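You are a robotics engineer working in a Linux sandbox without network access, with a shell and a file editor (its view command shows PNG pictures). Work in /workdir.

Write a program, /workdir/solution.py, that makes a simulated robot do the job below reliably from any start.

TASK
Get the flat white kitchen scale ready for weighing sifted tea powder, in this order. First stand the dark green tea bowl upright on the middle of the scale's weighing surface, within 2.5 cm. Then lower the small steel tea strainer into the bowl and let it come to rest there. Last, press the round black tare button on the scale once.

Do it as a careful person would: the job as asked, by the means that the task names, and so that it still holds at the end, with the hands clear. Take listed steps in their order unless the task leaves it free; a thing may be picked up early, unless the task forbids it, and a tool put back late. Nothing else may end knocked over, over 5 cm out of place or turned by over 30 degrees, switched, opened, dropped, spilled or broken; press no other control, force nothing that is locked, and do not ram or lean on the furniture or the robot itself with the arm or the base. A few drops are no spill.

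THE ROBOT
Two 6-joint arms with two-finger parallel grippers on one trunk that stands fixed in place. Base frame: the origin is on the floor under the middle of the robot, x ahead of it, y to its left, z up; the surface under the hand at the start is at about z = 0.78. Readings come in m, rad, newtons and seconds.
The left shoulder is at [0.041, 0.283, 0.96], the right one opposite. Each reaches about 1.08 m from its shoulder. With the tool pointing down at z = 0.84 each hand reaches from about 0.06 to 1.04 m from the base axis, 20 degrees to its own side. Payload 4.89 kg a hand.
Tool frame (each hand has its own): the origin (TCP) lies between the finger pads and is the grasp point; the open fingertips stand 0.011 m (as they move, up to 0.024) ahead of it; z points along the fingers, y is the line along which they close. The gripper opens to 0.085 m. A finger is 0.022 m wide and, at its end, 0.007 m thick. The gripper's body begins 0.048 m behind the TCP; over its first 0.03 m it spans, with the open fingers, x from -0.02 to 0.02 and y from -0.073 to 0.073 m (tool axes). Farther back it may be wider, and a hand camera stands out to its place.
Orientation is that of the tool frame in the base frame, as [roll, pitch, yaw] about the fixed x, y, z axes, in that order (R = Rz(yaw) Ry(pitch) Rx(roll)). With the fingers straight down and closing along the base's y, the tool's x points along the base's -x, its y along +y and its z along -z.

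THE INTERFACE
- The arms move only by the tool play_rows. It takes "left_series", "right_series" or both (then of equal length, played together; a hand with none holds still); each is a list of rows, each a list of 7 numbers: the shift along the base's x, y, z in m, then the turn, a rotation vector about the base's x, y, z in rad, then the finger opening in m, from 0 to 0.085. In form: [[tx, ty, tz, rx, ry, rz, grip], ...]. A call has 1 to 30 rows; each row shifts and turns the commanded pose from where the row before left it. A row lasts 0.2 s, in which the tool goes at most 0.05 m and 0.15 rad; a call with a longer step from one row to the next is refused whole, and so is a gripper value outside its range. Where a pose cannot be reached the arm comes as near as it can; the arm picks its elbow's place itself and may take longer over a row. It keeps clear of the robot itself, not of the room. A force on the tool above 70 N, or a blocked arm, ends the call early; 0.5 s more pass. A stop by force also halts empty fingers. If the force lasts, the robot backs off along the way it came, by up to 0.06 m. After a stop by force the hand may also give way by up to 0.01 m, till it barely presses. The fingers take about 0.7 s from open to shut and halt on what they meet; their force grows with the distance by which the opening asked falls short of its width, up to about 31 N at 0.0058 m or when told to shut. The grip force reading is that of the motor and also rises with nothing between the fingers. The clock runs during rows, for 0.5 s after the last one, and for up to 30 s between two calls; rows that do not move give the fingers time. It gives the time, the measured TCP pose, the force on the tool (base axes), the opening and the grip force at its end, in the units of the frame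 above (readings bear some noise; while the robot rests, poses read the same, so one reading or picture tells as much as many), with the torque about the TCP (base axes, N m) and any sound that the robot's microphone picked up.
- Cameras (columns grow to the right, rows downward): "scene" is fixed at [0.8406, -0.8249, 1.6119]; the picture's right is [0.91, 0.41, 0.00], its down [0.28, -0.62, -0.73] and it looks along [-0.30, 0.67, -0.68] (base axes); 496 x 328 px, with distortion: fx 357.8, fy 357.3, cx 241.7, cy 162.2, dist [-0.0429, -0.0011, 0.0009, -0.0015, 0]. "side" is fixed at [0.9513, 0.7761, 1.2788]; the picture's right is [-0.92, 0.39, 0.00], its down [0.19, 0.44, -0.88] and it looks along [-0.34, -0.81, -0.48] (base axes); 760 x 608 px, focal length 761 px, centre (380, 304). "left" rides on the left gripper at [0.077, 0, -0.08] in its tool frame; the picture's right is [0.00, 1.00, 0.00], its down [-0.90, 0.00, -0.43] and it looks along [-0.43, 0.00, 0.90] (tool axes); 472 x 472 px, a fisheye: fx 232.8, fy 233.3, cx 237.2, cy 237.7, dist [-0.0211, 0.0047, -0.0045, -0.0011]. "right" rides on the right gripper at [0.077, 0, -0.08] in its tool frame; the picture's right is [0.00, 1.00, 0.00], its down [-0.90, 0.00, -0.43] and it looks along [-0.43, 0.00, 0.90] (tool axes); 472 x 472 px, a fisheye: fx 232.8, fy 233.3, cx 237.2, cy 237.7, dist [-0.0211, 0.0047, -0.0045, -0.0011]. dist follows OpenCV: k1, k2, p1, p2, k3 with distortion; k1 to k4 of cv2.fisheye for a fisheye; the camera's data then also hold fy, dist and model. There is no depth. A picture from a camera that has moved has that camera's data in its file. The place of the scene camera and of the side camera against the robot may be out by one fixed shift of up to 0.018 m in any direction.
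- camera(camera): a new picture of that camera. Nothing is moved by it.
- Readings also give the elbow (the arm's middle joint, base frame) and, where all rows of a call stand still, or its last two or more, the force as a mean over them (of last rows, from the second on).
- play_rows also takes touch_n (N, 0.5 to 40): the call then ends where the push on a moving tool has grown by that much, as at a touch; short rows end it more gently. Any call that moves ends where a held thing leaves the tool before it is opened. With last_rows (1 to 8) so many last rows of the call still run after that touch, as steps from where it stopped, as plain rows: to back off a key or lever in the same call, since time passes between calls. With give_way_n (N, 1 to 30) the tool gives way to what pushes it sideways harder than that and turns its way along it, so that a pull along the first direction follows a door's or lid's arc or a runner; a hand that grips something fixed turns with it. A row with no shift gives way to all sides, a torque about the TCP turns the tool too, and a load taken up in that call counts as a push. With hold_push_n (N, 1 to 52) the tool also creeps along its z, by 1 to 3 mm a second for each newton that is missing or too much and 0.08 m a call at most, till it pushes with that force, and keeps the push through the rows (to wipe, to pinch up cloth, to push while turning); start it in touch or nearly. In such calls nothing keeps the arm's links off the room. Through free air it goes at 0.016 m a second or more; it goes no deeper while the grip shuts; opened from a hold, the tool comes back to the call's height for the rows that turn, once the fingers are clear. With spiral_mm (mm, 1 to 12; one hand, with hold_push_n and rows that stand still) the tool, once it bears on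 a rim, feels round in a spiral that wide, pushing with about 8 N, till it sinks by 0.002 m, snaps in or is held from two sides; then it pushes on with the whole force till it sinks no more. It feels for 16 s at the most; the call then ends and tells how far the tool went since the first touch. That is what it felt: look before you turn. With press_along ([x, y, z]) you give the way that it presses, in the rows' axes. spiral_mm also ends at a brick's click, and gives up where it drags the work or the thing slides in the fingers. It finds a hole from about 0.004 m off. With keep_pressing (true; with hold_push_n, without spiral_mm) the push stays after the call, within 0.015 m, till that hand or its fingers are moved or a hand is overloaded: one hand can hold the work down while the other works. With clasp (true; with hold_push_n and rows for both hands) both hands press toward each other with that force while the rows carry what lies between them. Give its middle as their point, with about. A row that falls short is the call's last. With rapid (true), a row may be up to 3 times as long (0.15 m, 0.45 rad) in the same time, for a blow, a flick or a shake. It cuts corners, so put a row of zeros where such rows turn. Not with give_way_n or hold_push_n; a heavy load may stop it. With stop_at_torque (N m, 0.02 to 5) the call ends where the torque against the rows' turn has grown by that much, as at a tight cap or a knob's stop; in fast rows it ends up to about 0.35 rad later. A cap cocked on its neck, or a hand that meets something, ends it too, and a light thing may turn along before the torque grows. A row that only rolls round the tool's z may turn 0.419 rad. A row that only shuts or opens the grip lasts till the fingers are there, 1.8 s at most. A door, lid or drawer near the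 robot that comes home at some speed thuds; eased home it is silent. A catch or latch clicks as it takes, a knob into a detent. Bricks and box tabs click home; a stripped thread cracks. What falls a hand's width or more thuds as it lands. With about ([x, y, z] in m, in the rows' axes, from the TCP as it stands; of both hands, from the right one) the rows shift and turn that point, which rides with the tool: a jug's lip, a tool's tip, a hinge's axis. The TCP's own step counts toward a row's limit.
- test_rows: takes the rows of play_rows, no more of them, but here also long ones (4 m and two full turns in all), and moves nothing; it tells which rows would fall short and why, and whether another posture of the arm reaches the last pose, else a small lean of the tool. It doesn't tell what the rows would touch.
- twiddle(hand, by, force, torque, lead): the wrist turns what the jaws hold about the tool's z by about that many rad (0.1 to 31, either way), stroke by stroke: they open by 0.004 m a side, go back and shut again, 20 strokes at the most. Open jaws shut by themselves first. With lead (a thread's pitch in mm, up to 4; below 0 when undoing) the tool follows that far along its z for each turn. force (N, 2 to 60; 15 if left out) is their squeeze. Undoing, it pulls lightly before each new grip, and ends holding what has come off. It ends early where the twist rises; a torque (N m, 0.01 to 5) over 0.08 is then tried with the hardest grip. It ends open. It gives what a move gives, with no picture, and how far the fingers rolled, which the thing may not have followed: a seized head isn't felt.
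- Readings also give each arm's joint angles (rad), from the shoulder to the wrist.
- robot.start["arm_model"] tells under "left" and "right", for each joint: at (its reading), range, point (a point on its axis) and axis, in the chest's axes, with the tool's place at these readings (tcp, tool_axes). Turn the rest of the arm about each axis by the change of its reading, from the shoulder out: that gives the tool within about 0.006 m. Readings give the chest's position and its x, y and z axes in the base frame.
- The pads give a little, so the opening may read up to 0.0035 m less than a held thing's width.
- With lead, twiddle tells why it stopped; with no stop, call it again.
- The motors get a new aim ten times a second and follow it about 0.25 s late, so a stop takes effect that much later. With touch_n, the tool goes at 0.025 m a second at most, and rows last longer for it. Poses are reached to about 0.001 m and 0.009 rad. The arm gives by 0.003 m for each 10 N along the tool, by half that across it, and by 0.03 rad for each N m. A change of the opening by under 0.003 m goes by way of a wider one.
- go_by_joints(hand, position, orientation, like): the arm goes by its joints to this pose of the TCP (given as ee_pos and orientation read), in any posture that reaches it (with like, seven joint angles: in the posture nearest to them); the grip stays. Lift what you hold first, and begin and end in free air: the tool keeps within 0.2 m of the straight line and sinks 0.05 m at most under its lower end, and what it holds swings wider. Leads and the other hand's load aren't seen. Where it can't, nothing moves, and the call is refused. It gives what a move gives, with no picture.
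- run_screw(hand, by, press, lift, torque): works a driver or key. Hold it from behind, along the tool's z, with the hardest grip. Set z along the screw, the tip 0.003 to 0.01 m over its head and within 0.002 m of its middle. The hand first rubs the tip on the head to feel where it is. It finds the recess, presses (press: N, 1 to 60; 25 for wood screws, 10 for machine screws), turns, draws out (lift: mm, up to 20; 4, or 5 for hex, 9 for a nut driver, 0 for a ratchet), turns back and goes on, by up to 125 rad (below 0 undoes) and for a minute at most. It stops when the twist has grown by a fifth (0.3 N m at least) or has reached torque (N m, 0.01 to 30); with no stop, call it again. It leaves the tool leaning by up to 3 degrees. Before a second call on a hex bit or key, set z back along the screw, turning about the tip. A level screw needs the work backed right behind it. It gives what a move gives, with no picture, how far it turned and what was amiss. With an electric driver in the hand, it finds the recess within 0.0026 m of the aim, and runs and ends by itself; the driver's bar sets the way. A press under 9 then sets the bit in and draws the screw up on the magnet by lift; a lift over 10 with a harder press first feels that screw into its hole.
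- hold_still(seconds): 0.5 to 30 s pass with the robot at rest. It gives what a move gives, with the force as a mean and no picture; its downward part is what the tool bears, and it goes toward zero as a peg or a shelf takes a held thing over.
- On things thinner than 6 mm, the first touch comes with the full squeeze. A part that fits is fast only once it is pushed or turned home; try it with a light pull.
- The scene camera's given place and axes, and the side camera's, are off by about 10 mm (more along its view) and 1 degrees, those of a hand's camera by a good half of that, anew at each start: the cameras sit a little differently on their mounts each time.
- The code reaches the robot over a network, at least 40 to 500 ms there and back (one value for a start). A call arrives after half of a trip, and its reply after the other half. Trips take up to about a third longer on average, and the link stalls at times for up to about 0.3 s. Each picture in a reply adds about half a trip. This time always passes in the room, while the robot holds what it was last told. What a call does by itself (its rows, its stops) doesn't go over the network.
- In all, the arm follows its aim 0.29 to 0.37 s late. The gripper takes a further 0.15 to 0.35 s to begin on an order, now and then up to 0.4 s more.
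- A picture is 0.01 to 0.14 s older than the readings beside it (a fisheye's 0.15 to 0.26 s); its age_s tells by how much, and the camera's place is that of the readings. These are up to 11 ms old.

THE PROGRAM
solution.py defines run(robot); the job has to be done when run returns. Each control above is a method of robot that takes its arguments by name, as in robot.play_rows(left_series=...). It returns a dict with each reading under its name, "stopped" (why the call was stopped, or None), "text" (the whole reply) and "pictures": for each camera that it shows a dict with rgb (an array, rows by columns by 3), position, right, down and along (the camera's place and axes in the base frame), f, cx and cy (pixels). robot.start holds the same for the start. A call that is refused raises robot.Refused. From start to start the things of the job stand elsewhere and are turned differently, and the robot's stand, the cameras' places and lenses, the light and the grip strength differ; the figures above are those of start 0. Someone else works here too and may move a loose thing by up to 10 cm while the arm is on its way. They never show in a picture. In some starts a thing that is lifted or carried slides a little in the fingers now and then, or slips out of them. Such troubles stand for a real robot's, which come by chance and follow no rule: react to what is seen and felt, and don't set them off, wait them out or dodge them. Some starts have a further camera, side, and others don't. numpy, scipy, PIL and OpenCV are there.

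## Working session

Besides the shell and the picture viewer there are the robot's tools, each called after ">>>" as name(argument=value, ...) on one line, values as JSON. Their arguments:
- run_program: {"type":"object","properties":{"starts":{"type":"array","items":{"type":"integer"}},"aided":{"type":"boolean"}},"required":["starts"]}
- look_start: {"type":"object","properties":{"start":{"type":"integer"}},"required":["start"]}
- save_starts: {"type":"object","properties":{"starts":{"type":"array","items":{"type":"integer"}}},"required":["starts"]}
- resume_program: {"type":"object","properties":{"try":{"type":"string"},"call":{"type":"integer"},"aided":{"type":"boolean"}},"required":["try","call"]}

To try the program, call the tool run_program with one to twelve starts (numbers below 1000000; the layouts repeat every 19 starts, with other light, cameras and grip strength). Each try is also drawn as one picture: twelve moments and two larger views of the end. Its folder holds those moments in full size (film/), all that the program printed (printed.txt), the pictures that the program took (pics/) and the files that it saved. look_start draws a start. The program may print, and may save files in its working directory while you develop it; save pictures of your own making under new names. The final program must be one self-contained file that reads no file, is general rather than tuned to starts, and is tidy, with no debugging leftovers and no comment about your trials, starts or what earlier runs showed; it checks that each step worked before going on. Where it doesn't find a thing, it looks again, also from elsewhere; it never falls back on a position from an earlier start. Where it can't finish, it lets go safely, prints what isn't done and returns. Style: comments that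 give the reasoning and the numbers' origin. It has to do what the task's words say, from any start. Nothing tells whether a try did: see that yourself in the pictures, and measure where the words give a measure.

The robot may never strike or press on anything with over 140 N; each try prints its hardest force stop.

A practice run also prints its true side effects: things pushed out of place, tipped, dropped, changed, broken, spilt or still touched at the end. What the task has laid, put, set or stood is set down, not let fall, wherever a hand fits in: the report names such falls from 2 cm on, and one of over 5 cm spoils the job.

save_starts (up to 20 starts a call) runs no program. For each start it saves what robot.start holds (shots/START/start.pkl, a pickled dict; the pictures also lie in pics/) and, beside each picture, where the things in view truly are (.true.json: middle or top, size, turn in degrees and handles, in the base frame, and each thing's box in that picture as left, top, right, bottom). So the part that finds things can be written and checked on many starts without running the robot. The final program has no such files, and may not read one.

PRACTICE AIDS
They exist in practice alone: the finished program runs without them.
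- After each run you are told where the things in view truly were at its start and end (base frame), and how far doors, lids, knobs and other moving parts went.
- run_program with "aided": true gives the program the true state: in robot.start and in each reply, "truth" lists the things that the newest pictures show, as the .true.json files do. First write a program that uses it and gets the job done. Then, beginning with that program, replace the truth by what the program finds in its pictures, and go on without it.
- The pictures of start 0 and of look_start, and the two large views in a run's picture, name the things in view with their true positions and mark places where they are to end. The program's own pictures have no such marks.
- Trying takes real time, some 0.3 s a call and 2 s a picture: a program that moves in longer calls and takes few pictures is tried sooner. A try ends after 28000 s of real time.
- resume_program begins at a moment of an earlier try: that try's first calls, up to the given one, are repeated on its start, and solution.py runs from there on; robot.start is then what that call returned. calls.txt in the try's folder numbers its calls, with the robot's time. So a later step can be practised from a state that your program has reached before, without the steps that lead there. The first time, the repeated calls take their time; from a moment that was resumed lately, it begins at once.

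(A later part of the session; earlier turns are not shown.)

```bash
cd /workdir && ls -la . src dev && sed -n 1,420p src/main.py
```

```text
.:
total 36
drwxr-xr-x  8 agent agent 4096 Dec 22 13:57 .
drwxr-xr-x 22 root  root  4096 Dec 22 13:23 ..
drwxr-xr-x  2 agent agent 4096 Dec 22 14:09 dev
drwxr-xr-x  2 agent agent 4096 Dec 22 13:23 pics
drwxr-xr-x 12 agent agent 4096 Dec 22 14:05 runs
drwxr-xr-x 40 agent agent 4096 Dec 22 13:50 shots
-rw-r--r--  1 agent agent  910 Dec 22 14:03 solution.py
drwxr-xr-x  2 agent agent 4096 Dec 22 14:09 src
drwxr-xr-x  3 agent agent 4096 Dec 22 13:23 start0

dev:
total 22388
drwxr-xr-x 2 agent agent    4096 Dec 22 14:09 .
drwxr-xr-x 8 agent agent    4096 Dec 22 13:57 ..
-rw-r--r-- 1 agent agent    5161 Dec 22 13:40 aided1.py
-rw-r--r-- 1 agent agent    4940 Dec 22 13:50 aided2.py
-rw-r--r-- 1 agent agent 1373430 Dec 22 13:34 c_bo.png
-rw-r--r-- 1 agent agent 2253834 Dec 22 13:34 c_st.png
-rw-r--r-- 1 agent agent     692 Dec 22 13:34 crop.py
-rw-r--r-- 1 agent agent    1384 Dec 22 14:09 data.py
-rw-r--r-- 1 agent agent     851 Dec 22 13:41 geo.py
-rw-r--r-- 1 agent agent 3550084 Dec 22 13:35 m_hand.png
-rw-r--r-- 1 agent agent 4640736 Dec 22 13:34 m_scene.png
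-rw-r--r-- 1 agent agent 5511665 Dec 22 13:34 m_side.png
-rw-r--r-- 1 agent agent      86 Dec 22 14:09 mk.sh
-rw-r--r-- 1 agent agent     858 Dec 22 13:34 mont.py
-rw-r--r-- 1 agent agent    6517 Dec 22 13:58 mounts.pkl
-rw-r--r-- 1 agent agent    6517 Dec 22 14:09 mounts2.pkl
-rw-r--r-- 1 agent agent     378 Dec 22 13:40 showlog.py
-rw-r--r-- 1 agent agent     693 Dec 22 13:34 summ.py
-rw-r--r-- 1 agent agent     873 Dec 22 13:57 t_cal.py
-rw-r--r-- 1 agent agent    2219 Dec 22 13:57 t_cal2.py
-rw-r--r-- 1 agent agent    2349 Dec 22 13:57 t_cal3.py
-rw-r--r-- 1 agent agent    1382 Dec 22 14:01 t_carve.py
-rw-r--r-- 1 agent agent     815 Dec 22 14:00 t_ch.py
-rw-r--r-- 1 agent agent    2356 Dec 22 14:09 t_find.py
-rw-r--r-- 1 agent agent     860 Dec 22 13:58 t_st.py
-rw-r--r-- 1 agent agent    2029 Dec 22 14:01 t_stack.py
-rw-r--r-- 1 agent agent 1126794 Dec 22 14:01 v.png
-rw-r--r-- 1 agent agent 4349979 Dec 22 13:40 v1.png

src:
total 84
drwxr-xr-x 2 agent agent  4096 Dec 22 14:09 .
drwxr-xr-x 8 agent agent  4096 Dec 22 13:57 ..
-rw-r--r-- 1 agent agent  6798 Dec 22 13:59 a_view.py
-rw-r--r-- 1 agent agent  7785 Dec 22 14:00 b_find.py
-rw-r--r-- 1 agent agent  2052 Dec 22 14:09 debug.py
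-rw-r--r-- 1 agent agent 53479 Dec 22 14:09 main.py
"""Stand the tea bowl on the kitchen scale, rest the tea strainer in it, and press tare.

The left hand pinches the bowl's rim (the bowl is wider than the gripper opens). The right hand
takes the strainer by its handle and presses the button. Everything is found with the two hand
cameras, by fitting a small model of each thing to their pictures. Each step ends with a look at
its result and is done again if a thing was moved, missed or lost on the way.

Lengths are in m, angles in rad. A pose is (x, y, z, yaw, slope, roll) in the base frame: the
thing's own x axis heads along yaw and rises by slope, and roll turns it about that axis. The tool
points straight down at zero slope and roll, and its camera stands out toward yaw.
"""
from collections import namedtuple
from itertools import product

import cv2
import numpy as np
from scipy import ndimage, optimize
from scipy.spatial.transform import Rotation

# ---------------------------------------------------------------------------------------------
# Dimensions
# ---------------------------------------------------------------------------------------------

# From the robot's description.
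TABLE_Z = 0.78
OPEN, SHUT = 0.085, 0.0
TIPS_OPEN, TIPS_SHUT = 0.011, 0.024  # how far the fingertips stand ahead of the TCP
CAMERA_OUT = 0.077  # how far the hand camera stands out from the tool's axis

# The things' own shapes, measured in calibrated pictures of them.
# An open finger pad's outline as its camera sees it (tool frame): 22 by 7 mm, with eased corners.
PAD_CORNERS = np.array([[0.0111, 0.0483, 0.0020], [0.0101, 0.0490, 0.0094], [0.0085, 0.0419, 0.0114],
                        [-0.0110, 0.0423, 0.0111], [-0.0106, 0.0421, -0.0227]])
# The bowl's origin is the middle of its rim.
BOWL_RADIUS = 0.0605
BOWL_HEIGHT = 0.057
WALL_RADIUS = 0.057  # to the middle of the wall, where the pads meet it
WALL_FLARE = np.radians(4)
# The scale's origin is the middle of its top, and its x axis points away from the display.
SCALE_HALF = np.array([0.11, 0.085])
SCALE_Z = TABLE_Z + 0.018
PAN = np.array([0.018, 0.0, 0.0])  # middle of the weighing surface: the top less the display's strip
BUTTON = np.array([-0.086, -0.055, 0.003])  # 21 mm across, with 2 mm of travel
DISPLAY, DISPLAY_HALF = np.array([-0.086, 0.002, 0.0]), np.array([0.009, 0.029])
# The strainer's origin is the middle of its basket's ring, and its handle runs along -x.
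RING_RADIUS = 0.0335
BASKET_DEPTH = 0.033
HANDLE_HALF, HANDLE_NECK, HANDLE_END = 0.0063, 0.054, 0.139  # two wires, straight from the neck on
LYING_HEIGHT, LYING_SLOPE = 0.035, np.radians(14)  # on the table, with the handle's end down
SEATED_HEIGHT, SEATED_SLOPE = 0.045, np.radians(-15)  # in the bowl, with the handle on the rim
# The stack of clear cups is the one thing on the bowl's way too tall to carry it over.
STACK_RADIUS, STACK_HEIGHT = 0.049, 0.2

# ---------------------------------------------------------------------------------------------
# Choices
# ---------------------------------------------------------------------------------------------

TRAVEL_Z = TABLE_Z + STACK_HEIGHT + 0.09  # an empty hand passes well over the stack
EASY_REACH = 0.78  # from the arm's first axis; at TRAVEL_Z the arm is stretched out at 0.85
PAN_LIMIT = 0.025  # the task's tolerance for the bowl
PAN_AIM = 0.015  # what is accepted at first: leaves 10 mm for the cameras' error and for nudges
RIM_BITE = 0.024  # the wall is straight for this far below the rim, then it curves in
BOWL_LIFT = 0.05  # clears the small dishes (0.03) and the scale, and keeps a fall short
HANDLE_GRIP = 0.093  # from the ring's middle: the fingers stay outside the bowl when it is seated
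MOVED = 0.02  # a thing seen this far from its place was moved; the cameras' error is smaller
ATTEMPTS = 6  # for each step

# A fit's score runs from 0 (nothing there) to 1 (the whole outline shows). Look-alikes share a
# part of an outline at most, so half of it is proof, and a little less is worth a closer look.
SURE, LIKELY = 0.5, 0.3

UP = np.array([0.0, 0.0, 1.0])


class Setback(Exception):
    """A step went wrong in a way that a new look and another try can mend."""


class Unfinished(Exception):
    """The job cannot be completed."""


# ---------------------------------------------------------------------------------------------
# Geometry
# ---------------------------------------------------------------------------------------------

class Pose(namedtuple("Pose", "x y z yaw slope roll", defaults=(0.0, 0.0, 0.0))):
    @property
    def position(self):
        return np.array(self[:3])

    @property
    def rotation(self):
        return Rotation.from_euler("ZYX", [self.yaw, -self.slope, self.roll])

    @property
    def tool_rotation(self):
        """The tool frame of a hand at this pose, which has its z downward."""
        return self.rotation * Rotation.from_euler("x", np.pi)

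    def place(self, points):
        """Points of the thing's own frame in the base frame."""
        return self.rotation.apply(points) + self.position

    def shifted(self, shift):
        return Pose(*(self.position + shift), *self[3:])

    def carried(self, before, after):
        """Where this pose ends up when it rides along with another from before to after."""
        turn = after.rotation * before.rotation.inv()
        yaw, pitch, roll = (turn * self.rotation).as_euler("ZYX")
        return Pose(*(after.position + turn.apply(self.position - before.position)),
                    nearest_turn(yaw, self.yaw + after.yaw - before.yaw), -pitch, roll)


Fit = namedtuple("Fit", "score pose")


def nearest_turn(angle, near):
    """The same direction as angle, counted within half a turn of near."""
    return (angle - near + np.pi) % (2 * np.pi) - np.pi + near


def heading(angle):
    return np.stack([np.cos(angle), np.sin(angle), np.zeros_like(angle, float)], -1)


def unit(vectors):
    return vectors / (np.linalg.norm(vectors, axis=-1, keepdims=True) + 1e-12)


def at_height(point, z):
    return np.array([point[0], point[1], z])


def apart(one, other):
    """Level distance between two points or poses."""
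    return float(np.hypot(one[0] - other[0], one[1] - other[1]))


def circle(radius, count):
    return radius * heading(np.arange(count) * 2 * np.pi / count)


def level_grid(centre, reach, step):
    offsets = np.arange(-reach, reach + step / 2, step)
    x, y = np.meshgrid(offsets, offsets, indexing="ij")
    return np.stack([x, y, np.zeros_like(x)], -1) + centre


def place_all(poses, points):
    """A model's points under each row of an array of poses."""
    matrices = Rotation.from_euler("ZYX", poses[:, 3:] * [1, -1, 1]).as_matrix()
    return points @ matrices.transpose(0, 2, 1) + poses[:, None, :3]


# ---------------------------------------------------------------------------------------------
# Pictures
# ---------------------------------------------------------------------------------------------

def sample(image, pixels):
    """Bilinear values of an image at an array of (column, row) places; 0 outside it."""
    places = pixels.astype(np.float32).reshape(len(pixels), -1, 2)
    return cv2.remap(image, places, None, cv2.INTER_LINEAR).reshape(pixels.shape[:-1])


def blur(image, sigma):
    return cv2.GaussianBlur(image.astype(np.float32), (0, 0), sigma)


def seen_mean(evidence, seen, axis=-1):
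    """Mean evidence along an outline. Up to 40 % of it may be hidden at no cost."""
    return (evidence * seen).sum(axis) / np.maximum(seen.sum(axis), 0.6 * seen.shape[axis])


class View:
    """One picture of a hand camera, in which points of the room can be looked up.

    Colours are kept as logarithms, so that their differences hardly depend on exposure or shade.
    The orange wood has a warmth near 1 and a redness over 0.2; steel, glass and white have less.
    """

    DARK, BRIGHT = 4.2, 4.7  # light at about a fifth and at two fifths of the full range
    WOOD_REDNESS = 0.2

    def __init__(self, picture, mount_error):
        self.picture = picture
        self.rgb = picture["rgb"].astype(np.float32)
        self.correct(mount_error)
        # The added 12 grey levels keep the grain in black parts from blowing up.
        red, green, blue = np.moveaxis(np.log(blur(self.rgb, 0.6) + 12), -1, 0)
        self.light = (red + green + blue) / 3
        self.warmth = red - blue
        self.redness = red - green
        self.usable = np.ones_like(self.light)
        if picture.get("model") == "fisheye":  # its round image touches the frame's sides
            rows, columns = np.indices(self.light.shape)
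            radius = np.hypot(columns - picture["cx"], rows - picture["cy"])
            self.usable[radius > max(self.light.shape) / 2] = 0

    def correct(self, mount_error):
        """Shift and turn the camera from its stated place, in its own axes."""
        axes = np.column_stack([self.picture[name] for name in ("right", "down", "along")])
        self.position = self.picture["position"] + axes @ mount_error[:3]
        self.axes = axes @ Rotation.from_rotvec(mount_error[3:]).as_matrix()

    def project(self, points):
        """Pixels of points of the base frame, by OpenCV's lens models."""
        lens = self.picture
        x, y, z = np.moveaxis((points - self.position) @ self.axes, -1, 0)
        # Both models are cut off well outside the picture, before their polynomials fold back.
        if lens.get("model") == "fisheye":
            radius = np.hypot(x, y) + 1e-12
            angle = np.minimum(np.arctan2(radius, z), 1.5)
            gain = angle * np.polyval([*lens["dist"][::-1], 1], angle**2) / radius
            x, y = x * gain, y * gain
        else:
            k1, k2, p1, p2, k3 = lens.get("dist", np.zeros(5))
            x, y = np.clip(np.array([x, y]) / np.maximum(z, 1e-3), -2, 2)
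            r2 = x * x + y * y
            gain = np.polyval([k3, k2, k1, 1], r2)
            x, y = (x * gain + 2 * p1 * x * y + p2 * (r2 + 2 * x * x),
                    y * gain + 2 * p2 * x * y + p1 * (r2 + 2 * y * y))
        return np.stack([lens["cx"] + lens["f"] * x, lens["cy"] + lens.get("fy", lens["f"]) * y], -1)

    def read(self, points, *images):
        """Values of each of these images where the points appear."""
        pixels = self.project(points)
        return [sample(image, pixels) for image in images]

    def hide_gripper(self, tool, opening):
        """Mark what the hand's own pads, links and palm cover, each with 2 mm to spare."""
        inner = opening / 2 - 0.002
        # The fingers swing on an arc, so their tips draw back mostly when they are nearly open.
        tip = np.interp(opening, [SHUT, OPEN / 2, OPEN], [TIPS_SHUT, TIPS_SHUT - 0.002, TIPS_OPEN]) + 0.002
        pad = [(inner, tip), (inner + 0.012, tip), (inner + 0.018, tip - 0.04), (inner, tip - 0.046)]
        links = [(inner, tip - 0.04), (inner + 0.034, tip - 0.036), (0.078, -0.06), (0.01, -0.07)]
        palm = [(0, -0.056), (0.04, -0.056), (0.078, -0.06), (0.06, -0.11), (0, -0.11)]
        for side, (profile, half) in product((1, -1), ((pad, 0.013), (links, 0.02), (palm, 0.035))):
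            corners = [(x, side * y, z) for y, z in profile for x in (-half, 0, half)]
            pixels = self.project(tool.tool_rotation.apply(corners) + tool.position)
            cv2.fillConvexPoly(self.usable, cv2.convexHull(pixels.round().astype(np.int32)), 0)


def find_mount_error(picture, tool):
    """How a hand camera sits off its stated place, from where the open pads appear.

    Returns the fit's score and the correction for View.
    """
    view = View(picture, np.zeros(6))
    ways_out = np.array([[0, 1, 0], [0, 0, 1], [0, -1, 0], [0, -1, 0]])
    outline = np.array([np.array([point, unit(end - start), way_out]) * mirror
                        for mirror in ([1, 1, 1], [1, -1, 1])
                        for start, end, way_out, count in zip(PAD_CORNERS, PAD_CORNERS[1:], ways_out, (4, 6, 8, 12))
                        for point in np.linspace(start, end, count + 2)[1:-1]])
    points, along, outward = (tool.tool_rotation.apply(outline[:, part]) for part in range(3))
    points += tool.position
    pixels = view.project(points)
    normals = unit(view.project(points + 1e-3 * along) - pixels)[:, ::-1] * [1, -1]
    normals *= np.sign(np.sum(normals * (view.project(points + 1e-3 * outward) - pixels), -1, keepdims=True))

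    def contrast(places):  # the pads are darker than anything behind them
        step = sample(view.light, places + 1.5 * normals) - sample(view.light, places - 1.5 * normals)
        return np.clip(step / 0.5, -1, 1).mean(-1)

    # The stated errors: about 5 mm, more along the view, and half a degree. First try all shifts
    # up to three times that, then snap to the nearest edges and solve for shift and turn together.
    spread = np.array([0.005, 0.005, 0.008, 0.005, 0.005, 0.005])
    shifts = np.array(list(product(np.linspace(-3, 3, 29), repeat=3))) * spread[:3]
    error = np.r_[shifts[contrast(view.project(points - (shifts @ view.axes.T)[:, None])).argmax()], 0, 0, 0]
    grey = blur(view.rgb.mean(-1), 0.6)

    def misfit(trial, edges):
        view.correct(trial)
        return np.r_[np.sum((view.project(points) - edges) * normals, -1), trial / spread]

    for _ in range(2):
        view.correct(error)
        across = view.project(points)[:, None] + np.linspace(-3, 3, 25)[:, None] * normals[:, None]
        rise = sample(grey, across + normals[:, None]) - sample(grey, across - normals[:, None])
        edges = across[np.arange(len(across)), rise.argmax(1)]
        error = optimize.least_squares(misfit, error, args=(edges,), loss="soft_l1", x_scale=spread).x
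    view.correct(error)
    return float(contrast(view.project(points))), error


# ---------------------------------------------------------------------------------------------
# Finding things
# ---------------------------------------------------------------------------------------------

def climb(score, guesses, steps, rounds=8):
    """The best pose near the best guess, by trying ever smaller changes of about these steps."""
    guesses = np.array(guesses, float)
    values = score(guesses)
    best, value = guesses[values.argmax()], values.max()
    random = np.random.default_rng(0)
    for size in np.geomspace(1, 0.08, rounds):
        trials = best + size * np.array(steps) * random.standard_normal((120, 6))
        values = score(trials)
        if values.max() > value:
            best, value = trials[values.argmax()], values.max()
    return Fit(float(value), Pose(*best))


def peaks(scores, grid, count, spacing):
    """The grid's points at the highest local maxima of a map."""
    top = np.argwhere(scores == ndimage.maximum_filter(scores, spacing))
    top = top[np.argsort(-scores[tuple(top.T)])[:count]]
    return grid[tuple(top.T)]


def round_spots(view, image, z, inner, outer, contrast):
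    """Middles of the likeliest level discs at height z that are lower in image than around them."""
    step = 0.002
    grid = level_grid(at_height(view.position, z), min(0.46, 1.5 * (view.position[2] - z)), step)
    plan, usable = view.read(grid, image, view.usable)

    def around(values, radius):
        return np.array([cv2.warpAffine(values, np.array([[1, 0, -y], [0, 1, -x]]), values.shape[::-1])
                         for x, y, _ in circle(radius / step, 24)])

    evidence = np.tanh((around(plan, outer) - around(plan, inner)) / contrast)
    return peaks(seen_mean(evidence, around(usable, outer) * around(usable, inner), 0), grid, 4, 15)


def bowl_score(view, poses):
    """How well the rim shows as the edge of a dark, green-glazed hollow."""
    outside, inside, hollow = (place_all(poses, circle(BOWL_RADIUS + extra, 48)) for extra in (0.003, -0.005, -0.022))
    light_out, redness_out, seen_out = view.read(outside, view.light, view.redness, view.usable)
    light_in, redness_in, seen_in = view.read(inside, view.light, view.redness, view.usable)
    # In shade the wood is nearly as dark as the glaze, but it stays redder.
    edge = np.tanh((light_out - light_in + 1.5 * np.maximum(redness_out - redness_in, 0)) / 0.8)
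    warmth, redness, seen = view.read(hollow, view.warmth, view.redness, view.usable)
    # In the olive glaze green is nearer to red than to blue; in wood, copper and grey it is not.
    green = np.clip(seen_mean(warmth - 2 * redness, seen) / 0.06, 0, 1)
    return seen_mean(edge, seen_out * seen_in) * (0.4 + 0.6 * green)


def fit_bowl(view, guess, loose=False):
    """The bowl near a guess. With loose, its height and tilt are open as well."""
    steps = [0.004, 0.004, 0.004, 0, 0.07, 0.07] if loose else [0.004, 0.004, 0, 0, 0, 0]
    return climb(lambda poses: bowl_score(view, poses), [guess], steps, 16 if loose else 8)


def find_bowl(view, scale):
    """The standing bowl, anywhere in the picture."""
    fits = []
    for floor in (TABLE_Z, SCALE_Z):
        for spot in round_spots(view, view.light, floor + BOWL_HEIGHT, BOWL_RADIUS - 0.007, BOWL_RADIUS + 0.005, 0.5):
            if floor_under(spot, scale) == floor:
                fits.append(fit_bowl(view, Pose(*spot)))
    return max(fits, default=Fit(0, Pose(*view.position)))


def floor_under(point, scale):
    """Height of the scale's top or of the table, whichever lies under a point."""
    own = scale.rotation.inv().apply(np.array(point[:3]) - scale.position)
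    return SCALE_Z if np.all(np.abs(own[:2]) < SCALE_HALF) else TABLE_Z


def steel_score(view, poses, line, *flanks):
    """How well a line of steel stands out from its flanks.

    Steel mirrors the room, so over wood it may be lighter or darker, but it is always greyer.
    """
    warmth, redness, light, seen = np.swapaxes(
        [view.read(place_all(poses, points), view.warmth, view.redness, view.light, view.usable)
         for points in (line, *flanks)], 0, 1)
    over_dark = light[1:].max(0) < View.DARK
    over_white = (light[1:].min(0) > View.BRIGHT) & (warmth[1:].max(0) < 0.45)
    lighter, darker = (light[0] - light[1:]).min(0), (light[1:] - light[0]).min(0)
    greyer = (warmth[1:] - warmth[0]).min(0)
    contrast = np.select([over_dark, over_white], [lighter / 0.4, darker / 0.15], greyer / 0.1)
    return seen_mean(np.tanh(contrast), seen.min(0))


def ring_score(view, poses):
    return steel_score(view, poses, circle(RING_RADIUS, 36), circle(RING_RADIUS + 0.0035, 36))


def strainer_score(view, poses):
    """The weakest part counts most: a dish has no handle, and a scratch is only one wire."""
    wire = np.linspace([-HANDLE_NECK, HANDLE_HALF, 0], [HANDLE_HALF - HANDLE_END, HANDLE_HALF, 0], 16)
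    end = np.linspace([-HANDLE_END, -0.002, 0], [-HANDLE_END, 0.002, 0], 3)
    along, across = np.array([0.004, 0, 0]), np.array([0, 0.004, 0])
    parts = [ring_score(view, poses)]
    parts += [steel_score(view, poses, line, line + across, line - across) for line in (wire, wire * [1, -1, 1])]
    return (0.25 * parts[0] + 0.25 * np.mean(parts, 0) + 0.45 * np.min(parts, 0)
            + 0.05 * steel_score(view, poses, end, end + along, end - along))


def fit_strainer(view, guesses):
    """The strainer's whole pose near the best of some guesses, from a close picture.

    One picture tells little of the roll, so a small cost keeps that near the guess.
    """
    roll = guesses[0][5]
    return climb(lambda poses: strainer_score(view, poses) - 0.3 * (poses[:, 5] - roll) ** 2,
                 guesses, [0.002, 0.002, 0.003, 0.02, 0.05, 0.05], 16)


def find_strainer(view):
    """The strainer anywhere in the picture: on the table, on the scale's edge, or in the bowl."""
    best = Fit(0, Pose(*view.position))
    nudges = level_grid(np.zeros(3), 0.002, 0.002).reshape(-1, 3)
    for z, slope in ((TABLE_Z + LYING_HEIGHT, LYING_SLOPE), (SCALE_Z + SEATED_HEIGHT, SEATED_SLOPE),
                     (SCALE_Z + LYING_HEIGHT, LYING_SLOPE + (SCALE_Z - TABLE_Z) / HANDLE_END)):
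        for spot in round_spots(view, view.warmth, z, RING_RADIUS - 0.001, RING_RADIUS + 0.005, 0.12):
            ring = climb(lambda poses: ring_score(view, poses), [Pose(*spot)], [0.002, 0.002, 0, 0, 0.1, 0.1], 4)
            guesses = [(*(ring.pose.position + nudge), yaw, slope, 0)
                       for nudge, yaw in product(nudges, np.radians(np.arange(360)))]
            best = max(best, climb(lambda poses: strainer_score(view, poses), guesses, [0.001, 0.001, 0, 0.015, 0, 0]))
            if best.score > SURE + 0.1:
                return best
    return best


def fit_scale(view, guess):
    """The scale near a guess: a white rectangle with the black button in one corner."""
    white = view.light - 3 * np.abs(view.redness)
```

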